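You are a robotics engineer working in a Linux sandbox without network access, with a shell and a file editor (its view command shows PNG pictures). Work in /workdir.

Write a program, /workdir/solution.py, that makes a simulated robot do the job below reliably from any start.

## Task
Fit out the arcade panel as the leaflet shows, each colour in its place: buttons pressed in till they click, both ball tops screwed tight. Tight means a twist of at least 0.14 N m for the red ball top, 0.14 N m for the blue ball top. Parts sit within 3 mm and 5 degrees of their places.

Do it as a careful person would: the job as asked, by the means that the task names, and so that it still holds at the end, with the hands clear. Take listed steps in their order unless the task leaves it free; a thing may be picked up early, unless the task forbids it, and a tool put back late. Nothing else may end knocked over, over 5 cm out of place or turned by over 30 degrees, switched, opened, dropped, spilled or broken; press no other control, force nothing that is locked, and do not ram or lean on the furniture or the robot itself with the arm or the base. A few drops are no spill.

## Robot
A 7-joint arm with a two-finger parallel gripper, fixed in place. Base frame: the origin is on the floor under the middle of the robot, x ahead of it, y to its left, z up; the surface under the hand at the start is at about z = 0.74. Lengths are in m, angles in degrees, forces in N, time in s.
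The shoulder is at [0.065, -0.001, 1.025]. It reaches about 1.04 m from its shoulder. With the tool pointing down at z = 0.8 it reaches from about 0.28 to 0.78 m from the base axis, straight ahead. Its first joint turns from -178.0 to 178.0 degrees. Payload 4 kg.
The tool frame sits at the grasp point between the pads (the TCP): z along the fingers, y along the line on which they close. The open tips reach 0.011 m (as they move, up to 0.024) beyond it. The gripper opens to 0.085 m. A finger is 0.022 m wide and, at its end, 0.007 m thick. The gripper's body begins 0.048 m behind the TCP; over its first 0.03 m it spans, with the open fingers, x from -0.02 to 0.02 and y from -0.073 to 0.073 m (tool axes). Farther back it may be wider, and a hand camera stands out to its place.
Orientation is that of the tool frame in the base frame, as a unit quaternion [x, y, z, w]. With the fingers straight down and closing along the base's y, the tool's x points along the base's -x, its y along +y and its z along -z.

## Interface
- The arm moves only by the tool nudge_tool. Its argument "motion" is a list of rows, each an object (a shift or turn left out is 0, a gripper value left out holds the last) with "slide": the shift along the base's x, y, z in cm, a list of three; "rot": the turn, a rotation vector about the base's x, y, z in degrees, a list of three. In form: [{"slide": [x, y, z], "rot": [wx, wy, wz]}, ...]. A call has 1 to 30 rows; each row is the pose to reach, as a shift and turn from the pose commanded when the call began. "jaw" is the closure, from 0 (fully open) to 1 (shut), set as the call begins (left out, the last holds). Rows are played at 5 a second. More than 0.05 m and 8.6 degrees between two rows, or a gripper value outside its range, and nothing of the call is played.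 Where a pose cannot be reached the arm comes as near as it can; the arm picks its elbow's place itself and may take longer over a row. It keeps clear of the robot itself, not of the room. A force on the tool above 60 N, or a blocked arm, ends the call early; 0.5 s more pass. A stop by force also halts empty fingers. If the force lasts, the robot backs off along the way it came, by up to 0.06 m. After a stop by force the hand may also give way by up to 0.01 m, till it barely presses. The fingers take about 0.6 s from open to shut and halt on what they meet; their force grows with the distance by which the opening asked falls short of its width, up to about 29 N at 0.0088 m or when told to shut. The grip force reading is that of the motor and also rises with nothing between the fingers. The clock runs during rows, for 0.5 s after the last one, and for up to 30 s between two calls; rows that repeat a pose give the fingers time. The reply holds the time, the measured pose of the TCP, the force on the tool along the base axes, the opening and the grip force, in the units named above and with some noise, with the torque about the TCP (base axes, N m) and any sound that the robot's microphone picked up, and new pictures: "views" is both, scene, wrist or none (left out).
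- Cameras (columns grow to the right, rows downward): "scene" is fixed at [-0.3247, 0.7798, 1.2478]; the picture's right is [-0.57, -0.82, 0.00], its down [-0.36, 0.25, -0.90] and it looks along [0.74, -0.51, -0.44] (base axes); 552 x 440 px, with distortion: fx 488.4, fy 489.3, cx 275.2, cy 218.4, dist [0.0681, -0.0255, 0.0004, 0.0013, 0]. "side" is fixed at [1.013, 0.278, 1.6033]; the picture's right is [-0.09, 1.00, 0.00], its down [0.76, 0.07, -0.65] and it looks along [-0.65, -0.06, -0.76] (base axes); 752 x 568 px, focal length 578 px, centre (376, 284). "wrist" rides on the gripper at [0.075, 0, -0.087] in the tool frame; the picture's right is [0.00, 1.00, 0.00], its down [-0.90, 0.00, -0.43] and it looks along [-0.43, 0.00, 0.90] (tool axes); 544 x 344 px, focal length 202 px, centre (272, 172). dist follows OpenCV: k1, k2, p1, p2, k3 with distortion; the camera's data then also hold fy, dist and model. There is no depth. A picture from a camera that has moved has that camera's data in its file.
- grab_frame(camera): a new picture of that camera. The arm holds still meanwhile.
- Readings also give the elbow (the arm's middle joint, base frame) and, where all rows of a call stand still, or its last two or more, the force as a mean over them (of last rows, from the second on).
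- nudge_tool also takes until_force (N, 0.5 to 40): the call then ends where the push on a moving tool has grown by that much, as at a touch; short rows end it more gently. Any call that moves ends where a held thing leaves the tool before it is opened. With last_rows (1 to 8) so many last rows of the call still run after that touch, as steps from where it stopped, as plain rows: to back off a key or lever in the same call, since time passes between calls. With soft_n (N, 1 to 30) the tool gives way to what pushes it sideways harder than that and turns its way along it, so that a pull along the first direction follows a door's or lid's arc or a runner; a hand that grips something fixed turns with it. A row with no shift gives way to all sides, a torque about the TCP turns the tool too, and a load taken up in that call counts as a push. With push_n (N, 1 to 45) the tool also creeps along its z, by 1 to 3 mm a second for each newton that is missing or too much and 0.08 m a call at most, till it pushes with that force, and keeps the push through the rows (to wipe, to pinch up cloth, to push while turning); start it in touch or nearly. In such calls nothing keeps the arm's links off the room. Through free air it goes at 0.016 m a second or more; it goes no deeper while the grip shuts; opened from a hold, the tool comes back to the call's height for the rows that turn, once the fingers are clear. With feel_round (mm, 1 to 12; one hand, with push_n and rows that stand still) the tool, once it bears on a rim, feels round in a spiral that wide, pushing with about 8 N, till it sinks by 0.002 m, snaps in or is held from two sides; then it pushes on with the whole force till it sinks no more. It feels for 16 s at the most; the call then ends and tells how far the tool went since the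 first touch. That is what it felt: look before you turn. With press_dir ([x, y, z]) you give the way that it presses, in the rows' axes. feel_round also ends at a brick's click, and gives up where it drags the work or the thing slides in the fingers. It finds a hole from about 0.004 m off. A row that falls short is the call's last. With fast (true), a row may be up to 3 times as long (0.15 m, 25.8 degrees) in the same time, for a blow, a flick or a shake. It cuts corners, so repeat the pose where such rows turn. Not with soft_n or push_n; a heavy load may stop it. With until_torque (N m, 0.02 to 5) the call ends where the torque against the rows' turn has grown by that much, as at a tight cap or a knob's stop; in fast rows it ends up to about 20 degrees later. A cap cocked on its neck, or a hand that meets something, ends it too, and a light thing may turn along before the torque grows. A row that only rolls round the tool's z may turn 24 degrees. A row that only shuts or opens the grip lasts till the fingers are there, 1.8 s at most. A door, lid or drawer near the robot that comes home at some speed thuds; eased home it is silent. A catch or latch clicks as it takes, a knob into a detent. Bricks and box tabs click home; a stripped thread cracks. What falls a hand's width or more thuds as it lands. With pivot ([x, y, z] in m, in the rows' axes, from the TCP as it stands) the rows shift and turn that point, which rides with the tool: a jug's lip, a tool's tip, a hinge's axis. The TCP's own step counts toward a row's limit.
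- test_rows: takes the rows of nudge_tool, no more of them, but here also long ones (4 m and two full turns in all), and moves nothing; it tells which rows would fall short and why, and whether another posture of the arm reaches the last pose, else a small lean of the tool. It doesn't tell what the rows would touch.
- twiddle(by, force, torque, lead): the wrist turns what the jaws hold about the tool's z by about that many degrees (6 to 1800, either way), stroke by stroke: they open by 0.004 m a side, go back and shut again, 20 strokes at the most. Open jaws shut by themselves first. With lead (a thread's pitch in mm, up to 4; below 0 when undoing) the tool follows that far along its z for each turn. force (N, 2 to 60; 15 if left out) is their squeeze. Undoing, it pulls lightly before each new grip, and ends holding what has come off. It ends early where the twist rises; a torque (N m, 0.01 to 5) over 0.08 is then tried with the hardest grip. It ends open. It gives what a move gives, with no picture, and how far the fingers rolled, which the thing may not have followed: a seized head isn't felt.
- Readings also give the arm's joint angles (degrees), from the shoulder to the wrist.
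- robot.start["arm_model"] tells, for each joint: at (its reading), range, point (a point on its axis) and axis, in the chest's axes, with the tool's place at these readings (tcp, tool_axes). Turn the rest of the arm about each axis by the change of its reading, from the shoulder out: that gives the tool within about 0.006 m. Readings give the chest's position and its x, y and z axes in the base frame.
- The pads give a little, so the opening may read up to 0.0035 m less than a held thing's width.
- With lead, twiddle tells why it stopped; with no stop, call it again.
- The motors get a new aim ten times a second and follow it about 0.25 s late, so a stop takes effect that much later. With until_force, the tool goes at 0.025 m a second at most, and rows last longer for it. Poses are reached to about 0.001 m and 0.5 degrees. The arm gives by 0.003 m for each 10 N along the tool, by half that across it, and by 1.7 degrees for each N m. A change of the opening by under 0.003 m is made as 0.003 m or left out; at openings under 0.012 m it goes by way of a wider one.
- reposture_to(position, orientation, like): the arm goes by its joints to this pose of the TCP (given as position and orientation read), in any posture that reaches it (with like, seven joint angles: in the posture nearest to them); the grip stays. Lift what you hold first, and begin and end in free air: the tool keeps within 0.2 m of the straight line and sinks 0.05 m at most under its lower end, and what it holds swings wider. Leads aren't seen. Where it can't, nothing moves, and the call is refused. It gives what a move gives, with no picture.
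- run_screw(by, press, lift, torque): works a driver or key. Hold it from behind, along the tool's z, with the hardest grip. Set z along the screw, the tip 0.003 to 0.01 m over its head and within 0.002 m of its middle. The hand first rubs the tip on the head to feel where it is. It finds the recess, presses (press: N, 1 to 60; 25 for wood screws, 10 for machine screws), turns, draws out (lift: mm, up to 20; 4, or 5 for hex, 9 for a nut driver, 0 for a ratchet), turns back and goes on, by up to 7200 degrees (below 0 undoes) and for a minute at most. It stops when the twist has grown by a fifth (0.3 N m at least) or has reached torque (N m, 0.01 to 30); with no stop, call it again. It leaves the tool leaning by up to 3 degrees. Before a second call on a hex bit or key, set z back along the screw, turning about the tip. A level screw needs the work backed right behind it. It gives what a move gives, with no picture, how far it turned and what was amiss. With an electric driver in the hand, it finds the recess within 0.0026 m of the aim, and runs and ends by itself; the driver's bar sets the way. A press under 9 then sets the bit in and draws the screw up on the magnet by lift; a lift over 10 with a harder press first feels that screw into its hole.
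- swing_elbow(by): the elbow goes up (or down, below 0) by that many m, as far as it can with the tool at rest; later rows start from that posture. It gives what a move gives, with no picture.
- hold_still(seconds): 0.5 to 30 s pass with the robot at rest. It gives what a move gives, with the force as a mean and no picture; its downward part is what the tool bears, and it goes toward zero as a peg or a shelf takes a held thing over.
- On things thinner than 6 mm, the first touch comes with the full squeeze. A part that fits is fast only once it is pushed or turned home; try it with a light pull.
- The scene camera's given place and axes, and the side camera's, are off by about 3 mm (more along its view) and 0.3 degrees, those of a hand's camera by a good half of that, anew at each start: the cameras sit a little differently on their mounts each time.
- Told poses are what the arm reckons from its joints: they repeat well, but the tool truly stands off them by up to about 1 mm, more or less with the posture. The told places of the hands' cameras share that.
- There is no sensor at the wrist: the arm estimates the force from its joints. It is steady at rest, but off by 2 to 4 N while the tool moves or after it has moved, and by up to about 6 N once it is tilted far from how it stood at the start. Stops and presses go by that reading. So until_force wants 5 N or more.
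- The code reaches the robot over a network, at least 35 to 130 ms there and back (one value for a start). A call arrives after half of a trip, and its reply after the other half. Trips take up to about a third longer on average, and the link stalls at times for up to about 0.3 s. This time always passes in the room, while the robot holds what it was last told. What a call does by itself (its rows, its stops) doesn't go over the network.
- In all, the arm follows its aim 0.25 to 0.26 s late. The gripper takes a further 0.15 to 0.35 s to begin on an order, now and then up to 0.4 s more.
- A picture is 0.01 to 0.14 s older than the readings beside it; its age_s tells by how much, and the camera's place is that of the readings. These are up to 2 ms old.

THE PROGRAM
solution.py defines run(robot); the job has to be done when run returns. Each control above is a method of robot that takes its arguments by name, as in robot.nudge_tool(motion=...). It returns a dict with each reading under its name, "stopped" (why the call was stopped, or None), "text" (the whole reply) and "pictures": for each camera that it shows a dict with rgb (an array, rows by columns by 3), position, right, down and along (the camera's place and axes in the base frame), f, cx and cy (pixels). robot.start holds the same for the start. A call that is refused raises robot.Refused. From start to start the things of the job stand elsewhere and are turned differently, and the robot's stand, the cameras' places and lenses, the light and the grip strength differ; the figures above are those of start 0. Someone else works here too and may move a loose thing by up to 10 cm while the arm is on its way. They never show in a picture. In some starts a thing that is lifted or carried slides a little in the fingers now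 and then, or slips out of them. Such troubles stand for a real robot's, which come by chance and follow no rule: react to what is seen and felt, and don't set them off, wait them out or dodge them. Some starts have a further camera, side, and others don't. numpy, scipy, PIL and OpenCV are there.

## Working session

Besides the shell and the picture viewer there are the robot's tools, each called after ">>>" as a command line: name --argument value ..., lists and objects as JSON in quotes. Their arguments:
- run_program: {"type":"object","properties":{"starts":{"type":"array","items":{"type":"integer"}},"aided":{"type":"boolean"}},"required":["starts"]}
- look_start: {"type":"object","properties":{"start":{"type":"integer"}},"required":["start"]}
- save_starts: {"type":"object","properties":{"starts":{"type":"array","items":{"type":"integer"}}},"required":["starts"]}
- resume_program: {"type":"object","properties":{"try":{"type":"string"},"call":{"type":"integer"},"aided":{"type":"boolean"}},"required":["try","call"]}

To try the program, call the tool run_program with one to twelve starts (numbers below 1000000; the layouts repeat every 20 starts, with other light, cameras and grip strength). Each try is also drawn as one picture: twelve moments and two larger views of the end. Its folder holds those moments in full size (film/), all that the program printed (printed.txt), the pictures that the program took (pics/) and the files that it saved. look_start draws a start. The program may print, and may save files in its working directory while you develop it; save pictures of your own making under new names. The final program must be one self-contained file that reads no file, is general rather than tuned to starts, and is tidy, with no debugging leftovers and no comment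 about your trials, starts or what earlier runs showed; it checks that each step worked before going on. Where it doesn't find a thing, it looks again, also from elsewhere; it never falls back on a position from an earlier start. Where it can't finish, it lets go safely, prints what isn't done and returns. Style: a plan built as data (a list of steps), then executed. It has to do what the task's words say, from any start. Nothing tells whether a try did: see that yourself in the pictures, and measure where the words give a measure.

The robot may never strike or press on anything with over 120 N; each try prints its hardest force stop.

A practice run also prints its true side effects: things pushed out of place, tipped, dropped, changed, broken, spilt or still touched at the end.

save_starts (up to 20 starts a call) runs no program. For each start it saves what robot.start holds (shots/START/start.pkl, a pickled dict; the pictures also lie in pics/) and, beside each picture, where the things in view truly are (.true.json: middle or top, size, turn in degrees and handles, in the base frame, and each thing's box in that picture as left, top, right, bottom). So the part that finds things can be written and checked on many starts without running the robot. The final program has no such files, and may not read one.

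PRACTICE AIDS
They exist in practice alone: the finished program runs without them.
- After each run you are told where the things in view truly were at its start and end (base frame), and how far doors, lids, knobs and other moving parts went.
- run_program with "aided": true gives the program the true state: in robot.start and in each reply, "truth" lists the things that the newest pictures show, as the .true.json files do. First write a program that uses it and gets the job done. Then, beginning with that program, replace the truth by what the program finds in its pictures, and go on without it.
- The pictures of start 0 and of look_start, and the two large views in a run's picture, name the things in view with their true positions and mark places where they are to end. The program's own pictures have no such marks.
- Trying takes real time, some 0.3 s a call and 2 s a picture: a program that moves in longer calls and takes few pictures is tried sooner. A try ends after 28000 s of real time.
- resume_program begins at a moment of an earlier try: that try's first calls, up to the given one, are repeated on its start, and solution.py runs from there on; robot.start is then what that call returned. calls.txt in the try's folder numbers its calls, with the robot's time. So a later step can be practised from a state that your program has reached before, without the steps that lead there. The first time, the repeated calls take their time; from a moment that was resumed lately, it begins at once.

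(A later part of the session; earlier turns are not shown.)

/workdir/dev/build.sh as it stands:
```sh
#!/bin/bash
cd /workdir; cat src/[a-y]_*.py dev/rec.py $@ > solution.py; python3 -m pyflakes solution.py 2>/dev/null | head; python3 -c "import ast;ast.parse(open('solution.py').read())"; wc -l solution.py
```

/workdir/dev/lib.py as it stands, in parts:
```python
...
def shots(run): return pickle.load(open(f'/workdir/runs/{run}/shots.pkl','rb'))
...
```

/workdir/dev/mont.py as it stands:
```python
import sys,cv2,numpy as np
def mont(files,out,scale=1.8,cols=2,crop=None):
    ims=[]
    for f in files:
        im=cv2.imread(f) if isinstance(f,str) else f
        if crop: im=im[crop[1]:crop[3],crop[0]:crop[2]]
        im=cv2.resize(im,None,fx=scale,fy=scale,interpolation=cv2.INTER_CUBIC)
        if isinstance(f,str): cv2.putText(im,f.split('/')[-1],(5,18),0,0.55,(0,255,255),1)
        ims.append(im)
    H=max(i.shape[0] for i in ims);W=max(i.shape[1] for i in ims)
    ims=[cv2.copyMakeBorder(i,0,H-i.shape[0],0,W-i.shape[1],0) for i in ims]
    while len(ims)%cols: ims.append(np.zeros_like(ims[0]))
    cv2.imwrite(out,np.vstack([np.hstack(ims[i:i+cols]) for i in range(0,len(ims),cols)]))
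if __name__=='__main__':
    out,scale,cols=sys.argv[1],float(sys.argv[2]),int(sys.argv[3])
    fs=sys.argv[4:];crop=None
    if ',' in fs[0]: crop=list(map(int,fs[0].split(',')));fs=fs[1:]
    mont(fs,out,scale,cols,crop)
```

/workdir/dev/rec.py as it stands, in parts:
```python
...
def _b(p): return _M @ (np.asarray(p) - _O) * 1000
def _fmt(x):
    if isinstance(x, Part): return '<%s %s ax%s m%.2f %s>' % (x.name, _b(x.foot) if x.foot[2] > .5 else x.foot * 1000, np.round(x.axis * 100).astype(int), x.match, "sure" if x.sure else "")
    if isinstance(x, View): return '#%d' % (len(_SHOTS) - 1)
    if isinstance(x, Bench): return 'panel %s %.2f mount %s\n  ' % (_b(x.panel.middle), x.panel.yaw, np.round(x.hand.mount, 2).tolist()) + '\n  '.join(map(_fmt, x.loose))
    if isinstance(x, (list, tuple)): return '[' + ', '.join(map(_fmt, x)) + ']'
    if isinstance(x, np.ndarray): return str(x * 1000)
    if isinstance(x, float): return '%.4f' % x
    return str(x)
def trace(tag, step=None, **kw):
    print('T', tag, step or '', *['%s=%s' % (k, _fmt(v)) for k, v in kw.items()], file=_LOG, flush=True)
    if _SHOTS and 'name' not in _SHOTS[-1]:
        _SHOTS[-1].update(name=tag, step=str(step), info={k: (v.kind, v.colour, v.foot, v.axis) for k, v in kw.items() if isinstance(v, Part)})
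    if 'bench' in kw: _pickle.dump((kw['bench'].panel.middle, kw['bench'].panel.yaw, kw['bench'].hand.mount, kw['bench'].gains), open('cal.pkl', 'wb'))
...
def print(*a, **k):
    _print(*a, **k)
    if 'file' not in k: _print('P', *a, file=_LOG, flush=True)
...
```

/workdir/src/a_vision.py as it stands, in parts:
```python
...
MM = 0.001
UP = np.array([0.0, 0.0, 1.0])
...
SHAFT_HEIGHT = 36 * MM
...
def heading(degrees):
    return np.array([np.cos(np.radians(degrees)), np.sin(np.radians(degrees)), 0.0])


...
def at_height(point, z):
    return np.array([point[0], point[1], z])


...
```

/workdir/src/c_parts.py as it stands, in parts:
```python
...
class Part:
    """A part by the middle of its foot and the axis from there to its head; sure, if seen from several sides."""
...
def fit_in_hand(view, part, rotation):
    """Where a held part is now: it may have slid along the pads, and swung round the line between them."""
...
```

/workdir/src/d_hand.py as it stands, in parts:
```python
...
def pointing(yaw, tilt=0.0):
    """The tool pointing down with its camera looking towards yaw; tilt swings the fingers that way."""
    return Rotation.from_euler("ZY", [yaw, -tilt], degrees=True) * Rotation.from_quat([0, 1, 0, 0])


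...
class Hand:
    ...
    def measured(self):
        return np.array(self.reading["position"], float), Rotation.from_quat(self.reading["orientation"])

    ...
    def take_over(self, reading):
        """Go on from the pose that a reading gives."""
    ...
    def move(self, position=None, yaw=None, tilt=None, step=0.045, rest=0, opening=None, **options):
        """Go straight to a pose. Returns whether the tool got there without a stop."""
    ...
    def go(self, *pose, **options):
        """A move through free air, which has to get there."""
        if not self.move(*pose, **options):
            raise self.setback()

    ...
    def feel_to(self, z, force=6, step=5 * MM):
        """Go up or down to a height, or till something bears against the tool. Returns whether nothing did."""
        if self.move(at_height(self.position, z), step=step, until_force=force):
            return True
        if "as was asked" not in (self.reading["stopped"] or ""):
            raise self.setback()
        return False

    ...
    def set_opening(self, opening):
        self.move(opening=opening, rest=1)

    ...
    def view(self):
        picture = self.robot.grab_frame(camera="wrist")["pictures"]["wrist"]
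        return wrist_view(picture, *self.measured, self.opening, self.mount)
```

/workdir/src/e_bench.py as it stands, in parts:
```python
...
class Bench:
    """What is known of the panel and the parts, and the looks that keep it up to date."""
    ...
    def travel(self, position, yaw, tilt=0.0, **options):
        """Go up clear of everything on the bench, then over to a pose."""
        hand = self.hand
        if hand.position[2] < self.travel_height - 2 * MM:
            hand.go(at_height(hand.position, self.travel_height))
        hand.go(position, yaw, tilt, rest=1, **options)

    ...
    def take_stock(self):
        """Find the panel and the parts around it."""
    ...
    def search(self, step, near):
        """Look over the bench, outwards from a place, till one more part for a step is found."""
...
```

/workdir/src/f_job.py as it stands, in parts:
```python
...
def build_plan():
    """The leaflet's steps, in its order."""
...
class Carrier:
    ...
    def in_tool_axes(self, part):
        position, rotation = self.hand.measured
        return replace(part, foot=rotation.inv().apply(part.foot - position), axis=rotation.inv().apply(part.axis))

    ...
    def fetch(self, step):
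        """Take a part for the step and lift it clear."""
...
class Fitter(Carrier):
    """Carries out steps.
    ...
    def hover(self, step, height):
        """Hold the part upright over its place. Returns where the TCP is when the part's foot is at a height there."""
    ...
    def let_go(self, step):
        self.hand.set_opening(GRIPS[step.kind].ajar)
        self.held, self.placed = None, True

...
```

```bash
cd /workdir; cat > dev/t23.py <<'E'
import re,glob,numpy as np
rows=[]
for f in sorted(glob.glob('/workdir/runs/013*/log.txt')):
    L=open(f).read().split('\n')
    for i,l in enumerate(L):
        if l.startswith('T C'):
            m=re.search(r'view=#(\d+) held=<(\w+) (\w+) \[(.*?)\] ax\[(.*?)\].*fit=<\w+ \w+ \[(.*?)\] ax\[(.*?)\] m(\S+)',l)
            n,c,k=m.group(1,2,3); h,ha,f_,fa=[np.array(m.group(j).split(),float) for j in (4,5,6,7)]
            W={'button':20.5,'sleeve':14.5,'disc':1,'ball':15.5}[k]
            hw=h+ha/100*W; fw=f_+fa/100*W
            s=hw-np.array([75,0,-87]); s/=np.linalg.norm(s); a=np.array([s[2],0,-s[0]])
            d=fw-hw
            low=[x for x in L[i:i+12] if x.startswith('T lowered')]
            rows.append((f.split('/')[3],n,c,k,d@a,d@s,d[1],np.degrees(np.arctan2(fa[0],-fa[2])),float(m.group(8)),low[0].split('above=')[1] if low else ''))
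for k in ('button','sleeve','disc','ball'):
    R=[r for r in rows if r[3]==k]
    A=np.array([r[4:9] for r in R])
    print(k,len(R),'median',np.median(A,0).round(2),'mad',(1.48*np.median(abs(A-np.median(A,0)),0)).round(2))
    for r in R:
        if abs(r[4])>0.8 or abs(r[5])>3.5 or abs(r[7])>3: print('   %s #%s %s %s across %.1f along %.1f y %.1f swing %.1f m %.2f low %s'%r)
E
python3 dev/t23.py
```

```text
button 161 median [0.04 0.1  0.   0.   0.73] mad [0.3  0.71 0.44 0.   0.07]
   013_start1057 #17 green button across 1.1 along -0.4 y -0.6 swing -0.6 m 0.76 low -0.0069
   013_start148 #17 green button across 0.8 along -0.4 y -0.9 swing -0.6 m 0.85 low -0.0068
   013_start249 #32 white button across -1.0 along -0.4 y 0.3 swing 0.0 m 0.72 low -0.0084
   013_start249 #50 red button across 0.9 along 0.7 y 0.4 swing 0.0 m 0.82 low -0.0082
   013_start350 #59 orange button across -1.0 along -0.1 y 0.0 swing 0.0 m 0.72 low -0.0081
   013_start451 #20 blue button across -1.5 along -0.9 y 0.4 swing 0.0 m 0.77 low -0.0079
   013_start552 #44 blue button across 1.1 along 1.4 y -0.4 swing -1.1 m 0.62 low -0.0063
   013_start653 #45 blue button across 0.9 along 2.4 y -0.4 swing -0.6 m 0.67 low -0.0029
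   013_start855 #14 yellow button across 0.8 along 1.3 y 0.6 swing 0.0 m 0.65 low -0.0066
   013_start855 #29 white button across -0.8 along -1.1 y 0.2 swing 0.0 m 0.76 low -0.0077
   013_start855 #46 red button across 1.5 along 1.6 y 0.0 swing -1.1 m 0.63 low -0.0022
sleeve 32 median [-0.11 -0.19  0.1   0.57  0.94] mad [0.23 0.42 0.3  0.85 0.07]
   013_start148 #57 black sleeve across -0.4 along -3.1 y 0.0 swing 5.1 m 0.99 low -0.0332
   013_start249 #69 black sleeve across -0.8 along -1.5 y 0.4 swing -2.3 m 0.75 low -0.0077
   013_start451 #51 black sleeve across -0.9 along -4.1 y 0.5 swing 2.9 m 0.92 low -0.0329
   013_start552 #51 black sleeve across -0.0 along 3.8 y 0.0 swing 1.1 m 1.00 low -0.0094
   013_start552 #52 black sleeve across 0.1 along -0.4 y 0.0 swing 12.7 m 0.93 low -0.0108
   013_start552 #53 black sleeve across -0.0 along -0.4 y -0.3 swing 14.5 m 0.94 low -0.0113
disc 26 median [-0.37  0.64  0.1   0.57  0.8 ] mad [0.45 1.04 0.3  0.85 0.07]
   013_start1259 #63 black disc across -1.4 along 0.6 y 0.9 swing -4.0 m 0.69 low -0.0112
   013_start1259 #64 black disc across 0.1 along -1.8 y -0.2 swing 24.3 m 0.77 low 
   013_start249 #75 black disc across -0.1 along 1.6 y -0.1 swing 6.3 m 0.91 low -0.0079
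   013_start754 #68 black disc across -0.7 along 0.7 y 0.1 swing 5.7 m 0.81 low -0.0078
   013_start855 #70 black disc across -1.8 along -1.3 y -0.2 swing 1.1 m 0.84 low -0.0102
   013_start855 #71 black disc across -2.1 along -1.3 y 0.1 swing 7.5 m 0.85 low -0.0275
   013_start956 #65 black disc across -2.2 along -1.1 y 0.2 swing 1.7 m 0.82 low -0.0291
   013_start956 #69 black disc across -1.0 along -0.0 y 0.1 swing 0.6 m 0.76 low -0.0305
ball 17 median [-0.24 -0.32  0.3   0.    0.82] mad [0.29 0.89 0.3  0.   0.04]
   013_start249 #83 red ball across -0.9 along -1.2 y 0.1 swing 0.0 m 0.75 low -0.0001
```

```bash
cd /workdir; cat > dev/t24.py <<'E'
import sys; sys.path.insert(0,'/workdir/dev')
from lib import *
def crop(s,c=(272,150),half=50,k=4):
    im=s['pic']['rgb'][c[1]-half:c[1]+half,c[0]-half:c[0]+half,::-1]
    return cv2.resize(im,None,fx=k,fy=k,interpolation=cv2.INTER_CUBIC)
a=shots('013_start552'); b=shots('013_start1259')
r1=np.hstack([crop(a[i],(272,195)) for i in (49,50,51,60)])
r2=np.hstack([crop(b[i],(272,205)) for i in (62,63,64,71)])
cv2.imwrite('/workdir/pics/t24.png',np.vstack([r1,r2]))
E
python3 dev/t24.py
```

```text
(no output)
```

View /workdir/pics/t24.png

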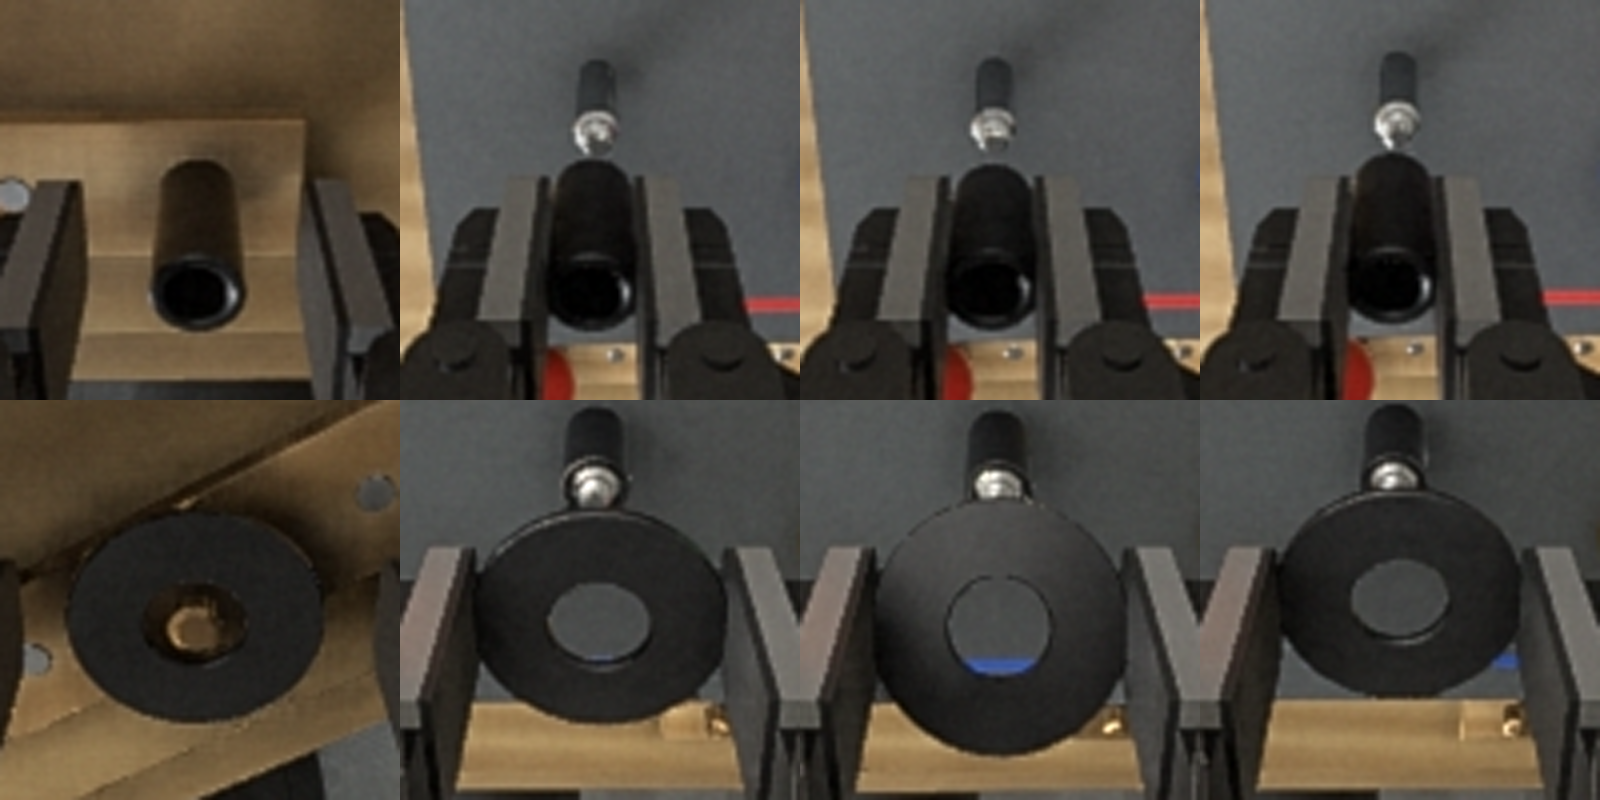

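```bash
cd /workdir; grep -h "T lowered black" runs/013*/log.txt | awk '{print $4, $NF}' | sort | awk '{printf "%s %s; ", $1, $2}'; echo; for s in 249 754 855; do echo == $s; grep -E "T (C|lowered|B).*black|^P" runs/013_start$s/log.txt | cut -c1-210; done
```

```text
disc above=-0.0072; disc above=-0.0077; disc above=-0.0078; disc above=-0.0079; disc above=-0.0102; disc above=-0.0112; disc above=-0.0275; disc above=-0.0288; disc above=-0.0289; disc above=-0.0290; disc above=-0.0291; disc above=-0.0291; disc above=-0.0292; disc above=-0.0292; disc above=-0.0293; disc above=-0.0293; disc above=-0.0293; disc above=-0.0294; disc above=-0.0295; disc above=-0.0297; disc above=-0.0297; disc above=-0.0297; disc above=-0.0298; disc above=-0.0301; disc above=-0.0302; disc above=-0.0305; disc above=-0.0356; sleeve above=-0.0037; sleeve above=-0.0077; sleeve above=-0.0077; sleeve above=-0.0077; sleeve above=-0.0079; sleeve above=-0.0080; sleeve above=-0.0081; sleeve above=-0.0081; sleeve above=-0.0085; sleeve above=-0.0086; sleeve above=-0.0092; sleeve above=-0.0094; sleeve above=-0.0108; sleeve above=-0.0113; sleeve above=-0.0116; sleeve above=-0.0188; sleeve above=-0.0329; sleeve above=-0.0332; sleeve above=-0.0337; sleeve above=-0.0343; sleeve above=-0.0343; sleeve above=-0.0344; sleeve above=-0.0344; sleeve above=-0.0345; sleeve above=-0.0346; sleeve above=-0.0346; sleeve above=-0.0347; sleeve above=-0.0347; sleeve above=-0.0348; sleeve above=-0.0348; sleeve above=-0.0349; sleeve above=-0.0349; sleeve above=-0.0350; sleeve above=-0.0352; sleeve above=-0.0352; sleeve above=-0.0353; sleeve above=-0.0356; sleeve above=-0.0358; 
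== 249
P red button at player 2 back 3: the part has to be stood up first
P red button at player 2 back 3: the part has to be stood up first
T B  part=<black sleeve [-88.   -0.2   5.5] ax[  0   0 100] m0.82 sure> rivals=[<black disc [-90.1  -2.6  13.2] ax[  0   0 100] m0.23 >]
T C  view=#65 held=<black sleeve [-0.5  0.  37.1] ax[   1    0 -100] m0.86 sure> fit=<black sleeve [-0.7  0.2 36.8] ax[   1    0 -100] m0.94 sure>
T lowered black sleeve at player 1 stick above=-0.0346
T B  part=<black sleeve [89.8 -0.4  6. ] ax[  0   0 100] m0.83 sure> rivals=[<black disc [89.9  0.1 17.8] ax[  0   0 100] m0.21 >]
T C  view=#69 held=<black sleeve [-0.7  0.  35.3] ax[   1    0 -100] m0.87 sure> fit=<black sleeve [ 0.2  0.4 33.6] ax[  -4    0 -100] m0.75 sure>
T lowered black sleeve at player 2 stick above=-0.0077
T C  view=#70 held=<black sleeve [-0.7  0.4 35.3] ax[   1    0 -100] m0.87 sure> fit=<black sleeve [-1.   0.4 34.7] ax[   3    0 -100] m0.75 sure>
T lowered black sleeve at player 2 stick above=-0.0343
T B  part=<black disc [-154.3   -0.    15.7] ax[  0   0 100] m0.71 sure> rivals=[<black sleeve [-154.1    0.     3.2] ax[  0   0 100] m0.31 >]
T C  view=#74 held=<black disc [-0.5  0.  17.5] ax[   0    0 -100] m0.81 sure> fit=<black disc [-1.4  0.  18. ] ax[   2    0 -100] m0.78 sure>
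T lowered black disc at player 1 stick above=-0.0072
T C  view=#75 held=<black disc [-0.5  0.  17.5] ax[   0    0 -100] m0.81 sure> fit=<black disc [-1.6 -0.1 18.7] ax[ 11   0 -99] m0.91 sure>
T lowered black disc at player 1 stick above=-0.0079
T lowered black disc at player 1 stick above=-0.0289
T B  part=<black disc [155.6  -0.7  15.6] ax[  0   0 100] m0.66 sure> rivals=[<black sleeve [156.7   1.4   5.5] ax[  0   0 100] m0.26 >]
T C  view=#79 held=<black disc [ 0.2  0.  16.7] ax[   0    0 -100] m0.78 sure> fit=<black disc [-0.5  0.6 17. ] ax[   1    0 -100] m0.80 sure>
T lowered black disc at player 2 stick above=-0.0288
P the ball top resists a twist of 0.59 N m
P the ball top resists a twist of 0.61 N m
== 754
P yellow button at player 1 back 2: the fingers met something on the way down
T B  part=<black sleeve [-88.7  -1.2   6.2] ax[  0   0 100] m0.67 sure> rivals=[<black disc [-89.7  -2.4  15.6] ax[  0   0 100] m0.20 >]
T C  view=#59 held=<black sleeve [-0.   0.  35.9] ax[   0    0 -100] m0.89 sure> fit=<black sleeve [-0.6  0.7 37.2] ax[  -1    0 -100] m0.84 sure>
T lowered black sleeve at player 1 stick above=-0.0356
T B  part=<black sleeve [88.9 -0.9  6.7] ax[  0   0 100] m0.63 sure> rivals=[<black disc [89.6 -1.7 16.7] ax[  0   0 100] m0.22 >]
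T C  view=#63 held=<black sleeve [ 0.2  0.  35. ] ax[   0    0 -100] m0.93 sure> fit=<black sleeve [ 0.7  0.4 34.2] ax[   3    0 -100] m0.88 sure>
T lowered black sleeve at player 2 stick above=-0.0353
T B  part=<black disc [-155.    -1.3   16. ] ax[  0   0 100] m0.68 sure> rivals=[<black sleeve [-155.5   -1.9    2.4] ax[  0   0 100] m0.30 >]
T C  view=#67 held=<black disc [-1.3  0.  17.4] ax[   0    0 -100] m0.78 sure> fit=<black disc [-1.6  0.1 17.7] ax[   1    0 -100] m0.77 sure>
T lowered black disc at player 1 stick above=-0.0077
T C  view=#68 held=<black disc [-1.3  0.1 17.4] ax[   0    0 -100] m0.78 sure> fit=<black disc [-2.4  0.2 17.5] ax[  10    0 -100] m0.81 sure>
T lowered black disc at player 1 stick above=-0.0078
T lowered black disc at player 1 stick above=-0.0292
T B  part=<black disc [155.1  -0.9  16.4] ax[  0   0 100] m0.68 sure> rivals=[<black sleeve [154.8  -1.4   3.1] ax[  0   0 100] m0.30 >]
T C  view=#72 held=<black disc [-1.2  0.  16.6] ax[   0    0 -100] m0.78 sure> fit=<black disc [-1.9  0.4 17.4] ax[   1    0 -100] m0.79 sure>
T lowered black disc at player 2 stick above=-0.0294
P the ball top resists a twist of 0.60 N m
P the ball top resists a twist of 0.58 N m
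P stopped: the blue ball at player 2 stick is tight, but not down on its shaft
P not done: blue ball at player 2 stick
== 855
P blue button at player 1 front 1: the fingers met something on the way down
T B  part=<black sleeve [-89.   -0.6   6.1] ax[  0   0 100] m0.88 sure> rivals=[<black disc [-89.1   0.4  19.1] ax[  0   0 100] m0.16 >]
T C  view=#62 held=<black sleeve [-1.   0.  35.9] ax[   0    0 -100] m0.82 sure> fit=<black sleeve [-1.6  0.3 36.2] ax[   0    0 -100] m0.82 sure>
T lowered black sleeve at player 1 stick above=-0.0345
T B  part=<black sleeve [89.1 -0.8  6.1] ax[  0   0 100] m0.89 sure> rivals=[<black disc [88.5  0.1 18.3] ax[  0   0 100] m0.23 >]
T C  view=#66 held=<black sleeve [-0.4  0.  35.8] ax[   0    0 -100] m0.87 sure> fit=<black sleeve [-0.7 -0.  35.8] ax[   1    0 -100] m0.94 sure>
T lowered black sleeve at player 2 stick above=-0.0349
T B  part=<black disc [-154.9   -0.8   16.4] ax[  0   0 100] m0.71 sure> rivals=[<black sleeve [-154.7   -0.6    3.9] ax[  0   0 100] m0.31 >]
T C  view=#70 held=<black disc [-0.1  0.  16.7] ax[   1    0 -100] m0.73 sure> fit=<black disc [-0.8 -0.2 14.6] ax[   2    0 -100] m0.84 sure>
T lowered black disc at player 1 stick above=-0.0102
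T C  view=#71 held=<black disc [-0.1 -0.2 16.6] ax[   1    0 -100] m0.73 sure> fit=<black disc [-1.2 -0.1 14.3] ax[ 13   0 -99] m0.85 sure>
T lowered black disc at player 1 stick above=-0.0275
T B  part=<black disc [155.2  -0.7  16.3] ax[  0   0 100] m0.61 sure> rivals=[<black sleeve [156.3   1.    5.9] ax[  0   0 100] m0.27 >]
T C  view=#75 held=<black disc [-1.2  0.  17.5] ax[   1    0 -100] m0.74 sure> fit=<black disc [-1.8  0.3 17.7] ax[   1    0 -100] m0.85 sure>
T lowered black disc at player 2 stick above=-0.0293
P the ball top resists a twist of 0.53 N m
P the ball top resists a twist of 0.72 N m
```

```bash
cd /workdir; cat > dev/t25.py <<'E'
import re,glob,sys,numpy as np
def pos(l): return np.array(re.search(r'\[(.*?)\]',l).group(1).split(),float)
for kind,src in (('sleeve',89),('disc',155)):
  print(kind)
  for f in sorted(glob.glob('/workdir/runs/%s*/log.txt'%sys.argv[1])):
    L=open(f).read().split('\n')
    for i,l in enumerate(L):
        if l.startswith('T grasp black '+kind):
            j=next(k for k in range(i,len(L)) if "'jaw': 1.0" in L[k]); g=pos(L[j])
            if abs(abs(g[0])-src)>3 or abs(g[1])>3: continue
            e=g[:2]-[np.sign(g[0])*src,0]
            y0=float(re.search(r' y(-?\d+) ',L[j]).group(1))
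            out=[]
            for k in range(j,len(L)):
                if L[k].startswith(('T D','P ')): break
                if L[k].startswith('T lowered'):
                    p=pos(L[k-2]); q=pos(L[k-1]); t=np.array([-195 if 'player 1' in L[k] else 45,145]); y1=float(re.search(r' y(-?\d+) ',L[k-1]).group(1))
                    a=np.radians(y1-y0); R=np.array([[np.cos(a),-np.sin(a)],[np.sin(a),np.cos(a)]])
                    d=q[:2]-t-R@e
                    out.append('(%+.1f %+.1f)>(%+.1f %+.1f) %.0f'%(*(p[:2]-t-R@e),*d,1000*float(L[k].split('=')[1])))
            print(' ',f.split('/')[3][9:].ljust(5),'grip %+.1f %+.1f |'%tuple(e),' | '.join(out[:4]))
E
python3 dev/t25.py 013; grep -n "def thread_on" -A45 dev/src_v1/*.py | cut -d- -f3- | head -80
```

```text
sleeve
  1057  grip -0.3 +0.2 | (+0.6 +0.8)>(+0.4 +0.3) -8 | (+0.4 +0.3)>(+0.4 +0.3) -8 | (+0.4 -0.2)>(+0.4 -0.2) -34
  1057  grip -0.7 -0.4 | (+0.6 +1.0)>(+0.5 +0.5) -9 | (+0.8 +0.9)>(+0.8 +0.4) -34
  1259  grip +0.9 -0.6 | (-1.6 +0.1)>(-1.1 +0.1) -35
  1259  grip +0.2 -1.5 | (-0.2 -0.7)>(-0.3 -0.2) -34
  148   grip +0.4 -0.2 | (-0.1 +1.0)>(+0.1 +0.9) -8 | (-0.1 +1.3)>(+0.1 +0.2) -35
  148   grip +0.3 -0.5 | (+0.5 +1.3)>(+0.8 +1.0) -8 | (+0.8 -1.4)>(+0.5 -1.5) -33
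  249   grip +1.5 +0.1 | (-0.7 +0.8)>(-0.7 +0.6) -35
  249   grip +0.4 +0.1 | (-0.4 +0.5)>(+0.2 +0.8) -8 | (-0.6 +1.1)>(+0.3 +0.3) -34
  350   grip +1.4 +0.5 | (-0.6 -0.1)>(-0.9 +0.4) -35
  350   grip +1.3 -0.1 | (-0.2 +0.3)>(-0.1 +0.3) -35
  451   grip +0.3 -0.2 | (-0.4 -1.9)>(+0.0 -0.1) -33
  451   grip +0.5 -0.6 | (-0.5 +0.6)>(-0.5 +0.0) -36
  552   grip -0.2 +0.4 | (+0.2 +0.8)>(+0.7 +1.1) -8 | (+0.4 +2.9)>(+0.7 +2.9) -9 | (+1.0 +1.6)>(+0.9 +1.4) -19 | (+0.5 +4.6)>(+0.8 +3.9) -12
  552   grip +0.2 -0.4 | (+0.6 +0.1)>(+0.6 +0.4) -35
  653   grip +0.2 +0.7 | (-0.2 +0.7)>(+0.1 +0.1) -35
  653   grip -0.1 +0.4 | (+0.3 -0.4)>(+0.4 +0.2) -35
  754   grip +0.0 -1.2 | (-1.6 -0.4)>(-0.7 +0.1) -36
  754   grip -0.3 -1.1 | (-0.3 -0.5)>(-0.4 -0.1) -35
  855   grip -0.2 +0.4 | (+0.0 +0.8)>(-0.2 +0.0) -34
  855   grip -0.1 -0.5 | (-0.2 +1.2)>(-0.0 +0.7) -35
  956   grip -0.7 -1.0 | (+0.0 +1.3)>(+0.3 +1.0) -8 | (-0.2 +1.4)>(+0.5 +0.7) -8 | (-0.2 +0.1)>(+0.5 +0.1) -34
  956   grip -1.0 -1.3 | (+0.3 +0.4)>(+1.4 -0.0) -35
disc
  1057  grip -1.0 -0.3 | (+0.3 +0.9)>(+1.1 +0.9) -30
  1057  grip -1.1 -0.1 | 
  1259  grip -0.1 -0.6 | (-1.6 -0.6)>(-1.5 -0.4) -30
  1259  grip +1.1 -0.2 | (-1.3 +2.2)>(-1.2 +1.7) -11
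  148   grip +0.4 -1.6 | (-0.6 +0.2)>(-0.8 +0.4) -29
  148   grip +0.5 -1.8 | (-0.7 +0.9)>(-0.6 +0.8) -30
  249   grip +0.6 +0.6 | (-0.3 +0.1)>(-0.4 +1.1) -7 | (-0.0 -0.9)>(+0.1 -0.6) -8 | (+0.7 -2.6)>(-0.0 -3.0) -29
  249   grip -0.1 -0.6 | (+0.5 -0.9)>(+1.3 -1.1) -29
  350   grip +1.1 +0.4 | (-0.2 +0.4)>(+0.0 +1.0) -29
  350   grip +1.5 +0.2 | (+0.3 +1.2)>(+0.4 +0.1) -30
  451   grip +0.4 -0.0 | (-0.5 -0.0)>(-0.7 +0.3) -29
  451   grip +0.4 +0.2 | (-0.1 -0.2)>(+0.7 -0.5) -29
  552   grip +0.9 -0.1 | (+0.1 +0.1)>(-0.0 +0.1) -29
  552   grip +0.0 -0.6 | (+0.1 +0.7)>(-0.2 +0.5) -30
  653   grip +0.0 +1.1 | (+0.7 +0.3)>(+0.7 +0.7) -30
  653   grip +0.1 +0.8 | (+0.6 -0.2)>(+0.8 -0.3) -30
  754   grip -0.1 +0.2 | (-0.7 +1.2)>(-0.2 +2.5) -8 | (-0.1 -0.3)>(-0.1 +0.6) -8 | (-0.0 -1.1)>(-0.7 -1.1) -29
  754   grip +0.1 +0.4 | (+0.3 +1.0)>(-0.2 +1.1) -29
  855   grip -0.4 -0.5 | (-0.2 +1.4)>(-0.0 +1.5) -10 | (-0.0 -1.4)>(-0.3 -1.0) -28
  855   grip +0.4 +0.4 | (+0.3 +0.3)>(-0.4 +0.6) -29
  956   grip +0.0 -0.7 | (-1.5 +0.6)>(-1.2 +0.8) -29
  956   grip -0.6 -1.4 | (+1.9 -1.2)>(+1.7 -1.2) -30
```

```bash
cd /workdir; cat > dev/x3.py <<'E'

# experiment: feel_round on sleeve and disc; grips of a flat disc
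def _where(bench, word):
    r = bench.robot.grab_frame(camera="wrist")
    return [(t['name'], np.array(t.get('middle', t.get('top')))) for t in (r.get('truth') or []) if word in t['name']]
def _run(robot):
    bench = Bench(robot); fitter = Fitter(bench); hand = bench.hand
    bench.take_stock(); trace("stock", None, bench=bench)
    plan = build_plan()
    for step, push in ((plan[13], 8), (plan[15], 6)):
        fitter.fetch(step)
        for along, across in ((1.5, 0), (-1.5, 0), (0, 1.5), (-2.5, -1), (2.5, 1), (0, 0)):
            try: aim = fitter.hover(step, SHAFT_HEIGHT)
            except Setback as e: print('SETBACK', e); break
            position = aim + (along * heading(hand.yaw) + across * heading(hand.yaw + 90)) * MM
            hand.go(position + 4 * MM * UP, rest=1)
            hand.feel_to(position[2] - 4 * MM, force=6, step=3 * MM)
            r = robot.nudge_tool(motion=[{}] * 10, push_n=push, feel_round=4)
            hand.take_over(r)
            print('FEEL', step.kind, along, across, (hand.measured[0] - position) * 1000, r['text'][:400].replace('\n', ' ') if along == 1.5 else '', {k: v for k, v in r.items() if k not in _KNOWN})
            if (along, across) != (0, 0) or step.kind == 'disc':
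                hand.go(at_height(hand.position, position[2] + 10 * MM), step=10 * MM)
        if step.kind == 'sleeve':
            fitter.let_go(step); bench.done.append(step)
    # flat disc
    spot = _O + _M.T @ np.array([0.19, 0.04, 0.0]); yaw = bench.home_yaw
    for variant in 'ABCDEABCDEBCDE':
        if hand.opening > 0.03 and hand.opening < 0.042:
            bench.travel(at_height(spot, bench.travel_height), yaw)
            hand.go(at_height(spot, spot[2] + 0.036)); hand.feel_to(spot[2] + 0.015, step=3 * MM)
            hand.set_opening(0.05); hand.go(hand.position + 0.05 * UP)
        else:
            hand.set_opening(0.05)
        found = [p for n, p in _where(bench, 'disc') if p[2] < 0.765]
        if not found:
            r = robot.grab_frame(camera="scene"); print([(t['name'], t.get('middle')) for t in r['truth'] if 'disc' in t['name']])
            found = [np.array(t['middle']) for t in r['truth'] if 'disc' in t['name'] and t['middle'][2] < 0.765]
            if not found: break
        at = found[0]; wide = 0.056 if variant == 'A' else 0.046; tilt = 20 if variant == 'D' else 0
        position = at - pointing(yaw, tilt).apply([0, 0, 0.0215])
        if variant == 'D': position = at - pointing(yaw, tilt).apply([-0.006, 0, 0.019])
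        hand.go(at_height(hand.position, 0.86)); hand.go(at_height(position, 0.86), yaw, tilt, opening=wide); hand.go(position + 0.012 * UP, rest=1)
        hand.feel_to(position[2] - 0.008, step=3 * MM); touch = hand.height
        if variant == 'A': hand.go(at_height(hand.position, hand.height + 2.3 * MM))
        if variant in 'CE': hand.move(at_height(hand.position, hand.height - 3 * MM))
        if variant == 'C':
            hand.set_opening(0.037); hand.move(at_height(hand.position, touch + 10 * MM), step=4 * MM)
        hand.set_opening(0.0); o1, h1 = hand.opening, hand.height
        hand.move(at_height(hand.position, touch + 20 * MM), step=7 * MM); o2 = hand.opening
        hand.move(at_height(hand.position, touch + 60 * MM), tilt=0); hand.move(rest=20)
        fit = fit_in_hand(hand.view(), Part('disc', 'black', hand.measured[0] - 0.022 * UP, UP), hand.measured[1])
        print('GRIP', variant, _b(at), 'touch %.1f shut %.1f' % ((touch - .757) * 1000, (h1 - .757) * 1000), 'openings', o1, o2, hand.opening, _fmt(fitter.in_tool_axes(fit)))
    fitter.held = None
E
dev/build.sh dev/x3.py
```

```text
1548 solution.py
```

>>> run_program --starts '[37]' --aided true

```text
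start 37: the program crashed; ended at 262 s after 132 calls; force stops 0; side effects: none; picture: runs/014_start37/film.png
truly, at the start (base frame, m): shaft sleeve middle [0.275, 0.316, 0.778], turned 45.0 degrees; dust disc middle [0.228, 0.362, 0.774], turned 45.0 degrees; shaft sleeve middle [0.401, 0.19, 0.778], turned 45.0 degrees; dust disc middle [0.447, 0.143, 0.774], turned 45.0 degrees; red arcade button middle [0.65, 0.141, 0.771], turned 45.0 degrees; yellow arcade button middle [0.551, 0.042, 0.771], turned 45.0 degrees; green arcade button middle [0.601, -0.008, 0.771], turned 45.0 degrees; blue arcade button middle [0.338, 0.253, 0.771], turned 45.0 degrees; white arcade button middle [0.65, 0.042, 0.771], turned 45.0 degrees; purple arcade button middle [0.078, 0.516, 0.771], turned 45.0 degrees; green arcade button middle [0.177, 0.615, 0.771], turned 45.0 degrees; white arcade button middle [0.177, 0.516, 0.771], turned 45.0 degrees; red arcade button middle [0.127, 0.565, 0.771], turned 45.0 degrees; yellow arcade button middle [0.127, 0.466, 0.771], turned 45.0 degrees; purple arcade button middle [0.7, 0.091, 0.771], turned 45.0 degrees; blue arcade button middle [0.601, 0.091, 0.771], turned 45.0 degrees
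truly, at the end (base frame, m): shaft sleeve middle [0.499, 0.147, 0.772], turned 45.0 degrees; dust disc middle [0.499, 0.147, 0.758], turned 75.0 degrees; shaft sleeve middle [0.401, 0.19, 0.778], turned 45.0 degrees; dust disc middle [0.447, 0.143, 0.774], turned 45.0 degrees; red arcade button middle [0.65, 0.141, 0.771], turned 45.0 degrees; yellow arcade button middle [0.551, 0.042, 0.771], turned 45.0 degrees; green arcade button middle [0.601, -0.008, 0.771], turned 45.0 degrees; blue arcade button middle [0.338, 0.253, 0.771], turned 45.0 degrees; white arcade button middle [0.65, 0.042, 0.771], turned 45.0 degrees; purple arcade button middle [0.078, 0.516, 0.771], turned 45.0 degrees; green arcade button middle [0.177, 0.615, 0.771], turned 45.0 degrees; white arcade button middle [0.177, 0.516, 0.771], turned 45.0 degrees; red arcade button middle [0.127, 0.565, 0.771], turned 45.0 degrees; yellow arcade button middle [0.127, 0.466, 0.771], turned 45.0 degrees; purple arcade button middle [0.7, 0.091, 0.771], turned 45.0 degrees; blue arcade button middle [0.601, 0.091, 0.771], turned 45.0 degrees
went since the first touch': [0.0001, 0.0005, -0.0002], 'stopped in row 10': 'it sank and bears again, or is held from two sides; the commanded pose is now the measured one'}
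FEEL sleeve 0 0 [-1.3 -1.7 -9.7]  {'the tool went since the first touch': [-0.0013, -0.0022, -0.0069], 'stopped in row 10': 'it sank and bears again, or is held from two sides; the commanded pose is now the measured one'}
FEEL disc 1.5 0 [  0.3   1.7 -30.4] time: 172.2 position: [0.3008, 0.4925, 0.8498] orientation: [0.916, 0.4, -0.002, -0.003] contact_force: [1.5, -1.3, 4.9] mean force: [0.61, -2.68, 5.52] wrist_torque: [0.38, 0.1, -0.14] opening: 0.0399 grasp_force: 42.0 joint angles: [59.1, 43.3, -8.0, 80.6, 6.1, 56.5, -21.1] elbow: [0.212, 0.2442, 1.3321] joints allow a turn about the tool's z of: [200.0, -230.0] the tool went since the first tou {'the tool went since the first touch': [0.0002, 0.001, 0.0001]}
FEEL disc -1.5 0 [ -1.9  -2.2 -30.3]  {'the tool went since the first touch': [-0.0024, -0.0025, -0.024], 'stopped in row 10': 'it sank and bears again, or is held from two sides; the commanded pose is now the measured one'}
FEEL disc 0 1.5 [ -1.4  -0.3 -30.5]  {'the tool went since the first touch': [-0.0017, -0.0012, -0.024], 'stopped in row 10': 'it sank and bears again, or is held from two sides; the commanded pose is now the measured one'}
FEEL disc -2.5 -1 [ -0.5  -3.9 -30.1]  {'the tool went since the first touch': [0.0, -0.0028, 0.0002], 'stopped in row 10': 'it sank and bears again, or is held from two sides; the commanded pose is now the measured one'}
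FEEL disc 2.5 1 [  0.6   2.5 -30.3]  {'the tool went since the first touch': [0.0004, 0.0023, -0.0237], 'stopped in row 10': 'it sank and bears again, or is held from two sides; the commanded pose is now the measured one'}
FEEL disc 0 0 [  1.4   0.1 -30.6]  {'the tool went since the first touch': [0.0013, 0.0002, 0.0]}
wall 436 cpu 15
Traceback (most recent call last):
  File "solution.py", line 1492, in run
    try: _run(_Rec(robot))
         ~~~~^^^^^^^^^^^^^
  File "solution.py", line 1529, in _run
    found = [p for n, p in _where(bench, 'disc') if p[2] < 0.765]
                                                    ~^^^
IndexError: too many indices for array: array is 0-dimensional, but 1 were indexed
```

```bash
cd /workdir; grep -nE "FEEL|feel_round|T C|SETBACK" runs/014_start37/log.txt | cut -c1-330; tail -22 runs/014_start37/log.txt | cut -c1-200; python3 -c "
import pickle;s=pickle.load(open('runs/014_start37/shots.pkl','rb'));print(s[-1]['truth'][:3])"
```

```text
58:T C  view=#11 held=<black sleeve [-0.4  0.  36.1] ax[   0    0 -100] m0.77 sure> fit=<black sleeve [-1.   0.8 37.3] ax[  -1    0 -100] m0.88 sure>
62:c37 nudge t66.8 [-195.7  145.1  106.1] y-135 o14.3 F [0.6, -1.9, 0.4] Tz -0.23 {'push_n': 8, 'feel_round': 4} stopped in row 10: it sank and bears again, or is held from two sides; the commanded pose is now the measured  {'the tool went since the first touch': [0.0, 0.0007, 0.0], 'stopped in row 10': 'it sank and bears again,
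63:P FEEL sleeve 1.5 0 [  0.9   1.1 -35.8] time: 66.8 position: [0.3022, 0.494, 0.8631] orientation: [0.924, 0.383, 0.001, 0.003] contact_force: [0.6, -1.9, 0.4] mean force: [0.59, -1.47, 5.27] wrist_torque: [0.18, 0.14, -0.23] opening: 0.0143 grasp_force: 42.4 joint angles: [61.4, 42.4, -4.6, 79.1, 4.1, 58.8, -21.9] elbow: [0.2
68:T C  view=#12 held=<black sleeve [-0.4  0.8 36.1] ax[   0    0 -100] m0.77 sure> fit=<black sleeve [-0.7  0.8 37.1] ax[  -1    0 -100] m0.91 sure>
72:c44 nudge t77.8 [-194.9  144.9  106.2] y-135 o14.3 F [-1.1, -0.6, 0.6] Tz -0.19 {'push_n': 8, 'feel_round': 4} stopped in row 10: it sank and bears again, or is held from two sides; the commanded pose is now the measured  {'the tool went since the first touch': [-0.0015, -0.002, -0.0348], 'stopped in row 10': 'it sank and bea
73:P FEEL sleeve -1.5 0 [ -1.2  -1.7 -35.7]  {'the tool went since the first touch': [-0.0015, -0.002, -0.0348], 'stopped in row 10': 'it sank and bears again, or is held from two sides; the commanded pose is now the measured one'}
78:T C  view=#13 held=<black sleeve [-0.4  0.8 36.1] ax[   0    0 -100] m0.77 sure> fit=<black sleeve [-0.8  0.4 36. ] ax[   2    0 -100] m0.85 sure>
82:c51 nudge t102.8 [-194.2  144.6  105.8] y-135 o14.3 F [-3.2, 9.1, 6.4] Tz -0.06 {'push_n': 8, 'feel_round': 4}  {'the tool went since the first touch': [0.0001, -0.0004, -0.0002]}
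83:P FEEL sleeve 0 1.5 [ -0.6   0.1 -36.1]  {'the tool went since the first touch': [0.0001, -0.0004, -0.0002]}
88:T C  view=#14 held=<black sleeve [-0.4  0.4 36.1] ax[   0    0 -100] m0.77 sure> fit=<black sleeve [-0.3  0.8 36.3] ax[  -2    0 -100] m0.76 sure>
92:c58 nudge t111.6 [-196.2  144.3  135.8] y-135 o14.3 F [-0.8, -4.1, 1.4] Tz -0.04 {'push_n': 8, 'feel_round': 4} stopped in row 10: it sank and bears again, or is held from two sides; the commanded pose is now the measured  {'the tool went since the first touch': [-0.0005, -0.0005, -0.0057], 'stopped in row 10': 'it sank and b
93:P FEEL sleeve -2.5 -1 [-0.7 -0.4 -6.1]  {'the tool went since the first touch': [-0.0005, -0.0005, -0.0057], 'stopped in row 10': 'it sank and bears again, or is held from two sides; the commanded pose is now the measured one'}
98:T C  view=#15 held=<black sleeve [-0.4  0.8 36.1] ax[   0    0 -100] m0.77 sure> fit=<black sleeve [-0.2  0.8 36. ] ax[  -1    0 -100] m0.90 sure>
102:c65 nudge t126.0 [-194.7  142.1  105.7] y-135 o14.3 F [0.1, -2.7, 0.4] Tz -0.02 {'push_n': 8, 'feel_round': 4} stopped in row 10: it sank and bears again, or is held from two sides; the commanded pose is now the measured  {'the tool went since the first touch': [0.0001, 0.0005, -0.0002], 'stopped in row 10': 'it sank and bea
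103:P FEEL sleeve 2.5 1 [  0.5   2.  -36.2]  {'the tool went since the first touch': [0.0001, 0.0005, -0.0002], 'stopped in row 10': 'it sank and bears again, or is held from two sides; the commanded pose is now the measured one'}
108:T C  view=#16 held=<black sleeve [-0.4  0.8 36.1] ax[   0    0 -100] m0.77 sure> fit=<black sleeve [-1.9  0.9 39.2] ax[  -7    0 -100] m0.89 sure>
113:c73 nudge t135.2 [-194.7  144.7  133.7] y-135 o14.3 F [-0.3, -3.7, 0.2] Tz -0.05 {'push_n': 8, 'feel_round': 4} stopped in row 10: it sank and bears again, or is held from two sides; the commanded pose is now the measured  {'the tool went since the first touch': [-0.0013, -0.0022, -0.0069], 'stopped in row 10': 'it sank and 
114:P FEEL sleeve 0 0 [-1.3 -1.7 -9.7]  {'the tool went since the first touch': [-0.0013, -0.0022, -0.0069], 'stopped in row 10': 'it sank and bears again, or is held from two sides; the commanded pose is now the measured one'}
131:T C  view=#19 held=<black disc [-0.7  0.  17.4] ax[   0    0 -100] m0.76 sure> fit=<black disc [-1.2  0.7 17.7] ax[   0    0 -100] m0.87 sure>
135:c89 nudge t172.2 [-195.7  143.    92.8] y-133 o39.9 F [1.5, -1.3, 4.9] Tz -0.14 {'push_n': 6, 'feel_round': 4}  {'the tool went since the first touch': [0.0002, 0.001, 0.0001]}
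136:P FEEL disc 1.5 0 [  0.3   1.7 -30.4] time: 172.2 position: [0.3008, 0.4925, 0.8498] orientation: [0.916, 0.4, -0.002, -0.003] contact_force: [1.5, -1.3, 4.9] mean force: [0.61, -2.68, 5.52] wrist_torque: [0.38, 0.1, -0.14] opening: 0.0399 grasp_force: 42.0 joint angles: [59.1, 43.3, -8.0, 80.6, 6.1, 56.5, -21.1] elbow: [0.2
141:T C  view=#20 held=<black disc [-0.7  0.7 17.4] ax[   0    0 -100] m0.76 sure> fit=<black disc [-1.7  0.6 17.7] ax[   1    0 -100] m0.83 sure>
145:c96 nudge t184.7 [-194.4  141.6   92.9] y-135 o39.9 F [-0.1, -3.6, 1.1] Tz -0.14 {'push_n': 6, 'feel_round': 4} stopped in row 10: it sank and bears again, or is held from two sides; the commanded pose is now the measured  {'the tool went since the first touch': [-0.0024, -0.0025, -0.024], 'stopped in row 10': 'it sank and b
146:P FEEL disc -1.5 0 [ -1.9  -2.2 -30.3]  {'the tool went since the first touch': [-0.0024, -0.0025, -0.024], 'stopped in row 10': 'it sank and bears again, or is held from two sides; the commanded pose is now the measured one'}
151:T C  view=#21 held=<black disc [-0.9  0.6 17.4] ax[   0    0 -100] m0.76 sure> fit=<black disc [-1.7  0.5 17.9] ax[   0    0 -100] m0.87 sure>
155:c103 nudge t197.1 [-194.   141.8   92.7] y-135 o39.9 F [-1.3, -2.2, 0.9] Tz 0.09 {'push_n': 6, 'feel_round': 4} stopped in row 10: it sank and bears again, or is held from two sides; the commanded pose is now the measured  {'the tool went since the first touch': [-0.0017, -0.0012, -0.024], 'stopped in row 10': 'it sank and b
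156:P FEEL disc 0 1.5 [ -1.4  -0.3 -30.5]  {'the tool went since the first touch': [-0.0017, -0.0012, -0.024], 'stopped in row 10': 'it sank and bears again, or is held from two sides; the commanded pose is now the measured one'}
161:T C  view=#22 held=<black disc [-0.9  0.5 17.4] ax[   0    0 -100] m0.76 sure> fit=<black disc [-1.7  0.6 18.2] ax[   2    0 -100] m0.76 sure>
165:c110 nudge t213.8 [-193.2  142.4   93.1] y-135 o39.9 F [0.7, -2.3, -0.6] Tz -0.11 {'push_n': 6, 'feel_round': 4} stopped in row 10: it sank and bears again, or is held from two sides; the commanded pose is now the measured  {'the tool went since the first touch': [0.0, -0.0028, 0.0002], 'stopped in row 10': 'it sank and bear
166:P FEEL disc -2.5 -1 [ -0.5  -3.9 -30.1]  {'the tool went since the first touch': [0.0, -0.0028, 0.0002], 'stopped in row 10': 'it sank and bears again, or is held from two sides; the commanded pose is now the measured one'}
171:T C  view=#23 held=<black disc [-0.9  0.6 17.4] ax[   0    0 -100] m0.76 sure> fit=<black disc [-1.8  1.2 17.5] ax[   1    0 -100] m0.78 sure>
175:c117 nudge t226.6 [-195.6  142.8   92.9] y-135 o39.9 F [0.2, -3.2, 0.1] Tz -0.03 {'push_n': 6, 'feel_round': 4} stopped in row 10: it sank and bears again, or is held from two sides; the commanded pose is now the measured  {'the tool went since the first touch': [0.0004, 0.0023, -0.0237], 'stopped in row 10': 'it sank and be
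176:P FEEL disc 2.5 1 [  0.6   2.5 -30.3]  {'the tool went since the first touch': [0.0004, 0.0023, -0.0237], 'stopped in row 10': 'it sank and bears again, or is held from two sides; the commanded pose is now the measured one'}
181:T C  view=#24 held=<black disc [-1.   1.2 17.4] ax[   0    0 -100] m0.76 sure> fit=<black disc [-1.8  1.  18. ] ax[   1    0 -100] m0.81 sure>
185:c124 nudge t251.6 [-194.   144.2   92.6] y-133 o39.9 F [-7.2, -3.3, 6.7] Tz -0.07 {'push_n': 6, 'feel_round': 4}  {'the tool went since the first touch': [0.0013, 0.0002, 0.0]}
186:P FEEL disc 0 0 [  1.4   0.1 -30.6]  {'the tool went since the first touch': [0.0013, 0.0002, 0.0]}
c115 nudge t218.4 [-194.2  140.4  127.1] y-135 o39.9 F [0.5, -2.1, -0.5] Tz -0.04   
c116 nudge t219.6 [-194.1  140.6  119. ] y-135 o39.9 F [2.8, -2.3, 0.6] Tz 0.01 {'until_force': 6}  
c117 nudge t226.6 [-195.6  142.8   92.9] y-135 o39.9 F [0.2, -3.2, 0.1] Tz -0.03 {'push_n': 6, 'feel_round': 4} stopped in row 10: it sank and bears again, or is held from two sides; the commanded pos
P FEEL disc 2.5 1 [  0.6   2.5 -30.3]  {'the tool went since the first touch': [0.0004, 0.0023, -0.0237], 'stopped in row 10': 'it sank and bears again, or is held from two sides; the commanded pose i
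c118 nudge t228.1 [-196.   143.3  133.3] y-135 o39.9 F [0.8, -2.5, -0.8] Tz -0.3   
c119 nudge t229.0 [-195.3  143.1  161.1] y-135 o39.9 F [0.6, -1.3, -0.7] Tz -0.19   
c120 nudge t230.0 [-195.2  145.9  160. ] y-135 o39.9 F [-1.3, -2.2, 2.2] Tz -0.13   
c121 picture #24
T C  view=#24 held=<black disc [-1.   1.2 17.4] ax[   0    0 -100] m0.76 sure> fit=<black disc [-1.8  1.  18. ] ax[   1    0 -100] m0.81 sure>
T follow  shift=[ 0.3 -1.6  0. ] share=0.8927
c122 nudge t231.1 [-195.2  143.5  127.1] y-135 o39.9 F [1.6, -2.6, 0.5] Tz -0.09   
c123 nudge t232.2 [-194.8  143.5  118.8] y-135 o39.9 F [0.7, -3.0, 0.1] Tz 0.03 {'until_force': 6}  
c124 nudge t251.6 [-194.   144.2   92.6] y-133 o39.9 F [-7.2, -3.3, 6.7] Tz -0.07 {'push_n': 6, 'feel_round': 4}  {'the tool went since the first touch': [0.0013, 0.0002, 0.0]}
P FEEL disc 0 0 [  1.4   0.1 -30.6]  {'the tool went since the first touch': [0.0013, 0.0002, 0.0]}
c125 nudge t253.2 [-188.8  148.1  129.7] y-133 o39.9 F [2.3, -2.3, 1.3] Tz -0.14   
c126 nudge t253.9 [-188.8  147.8  157.5] y-133 o39.9 F [-0.6, -1.9, 1.0] Tz -0.13   
c127 nudge t256.5 [194.9  43.2 157.8] y-135 o39.9 F [0.8, -2.0, 0.1] Tz -0.17   
c128 nudge t257.6 [189.4  39.8  35.3] y-135 o39.9 F [0.7, -1.2, 0.2] Tz -0.12   
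c129 nudge t259.7 [189.9  40.   22.8] y-135 o39.9 F [-0.2, -3.0, -0.1] Tz -0.08 {'until_force': 6} stopped in row 8: the force on the tool changed by as much as was asked; the commanded pose now lies 
c130 nudge t260.9 [189.9  40.   22.8] y-135 o50.4 F [-0.2, -2.4, -0.8] Tz -0.09 {'jaw': 0.4117647058823529}  
c131 nudge t262.0 [189.7  39.5  73. ] y-135 o50.4 F [0.5, -2.4, 1.3] Tz -0.26   
c132 picture #25
[{'name': 'shaft sleeve', 'centre': [0.499, 0.147, 0.772], 'size': [0.014, 0.014, 0.029], 'yaw': 45.0, 'tilt': 0, 'foot_top_z': [0.757, 0.786]}, {'name': 'dust disc', 'centre': [0.499, 0.147, 0.758], 'size': [0.04, 0.04, 0.002], 'yaw': 75.0, 'tilt': 0, 'foot_top_z': [0.757, 0.759]}, {'name': 'shaft sleeve', 'centre': [0.401, 0.19, 0.778], 'size': [0.014, 0.014, 0.029], 'yaw': 45.0, 'tilt': 0, 'foot_top_z': [0.763, 0.792]}]
```

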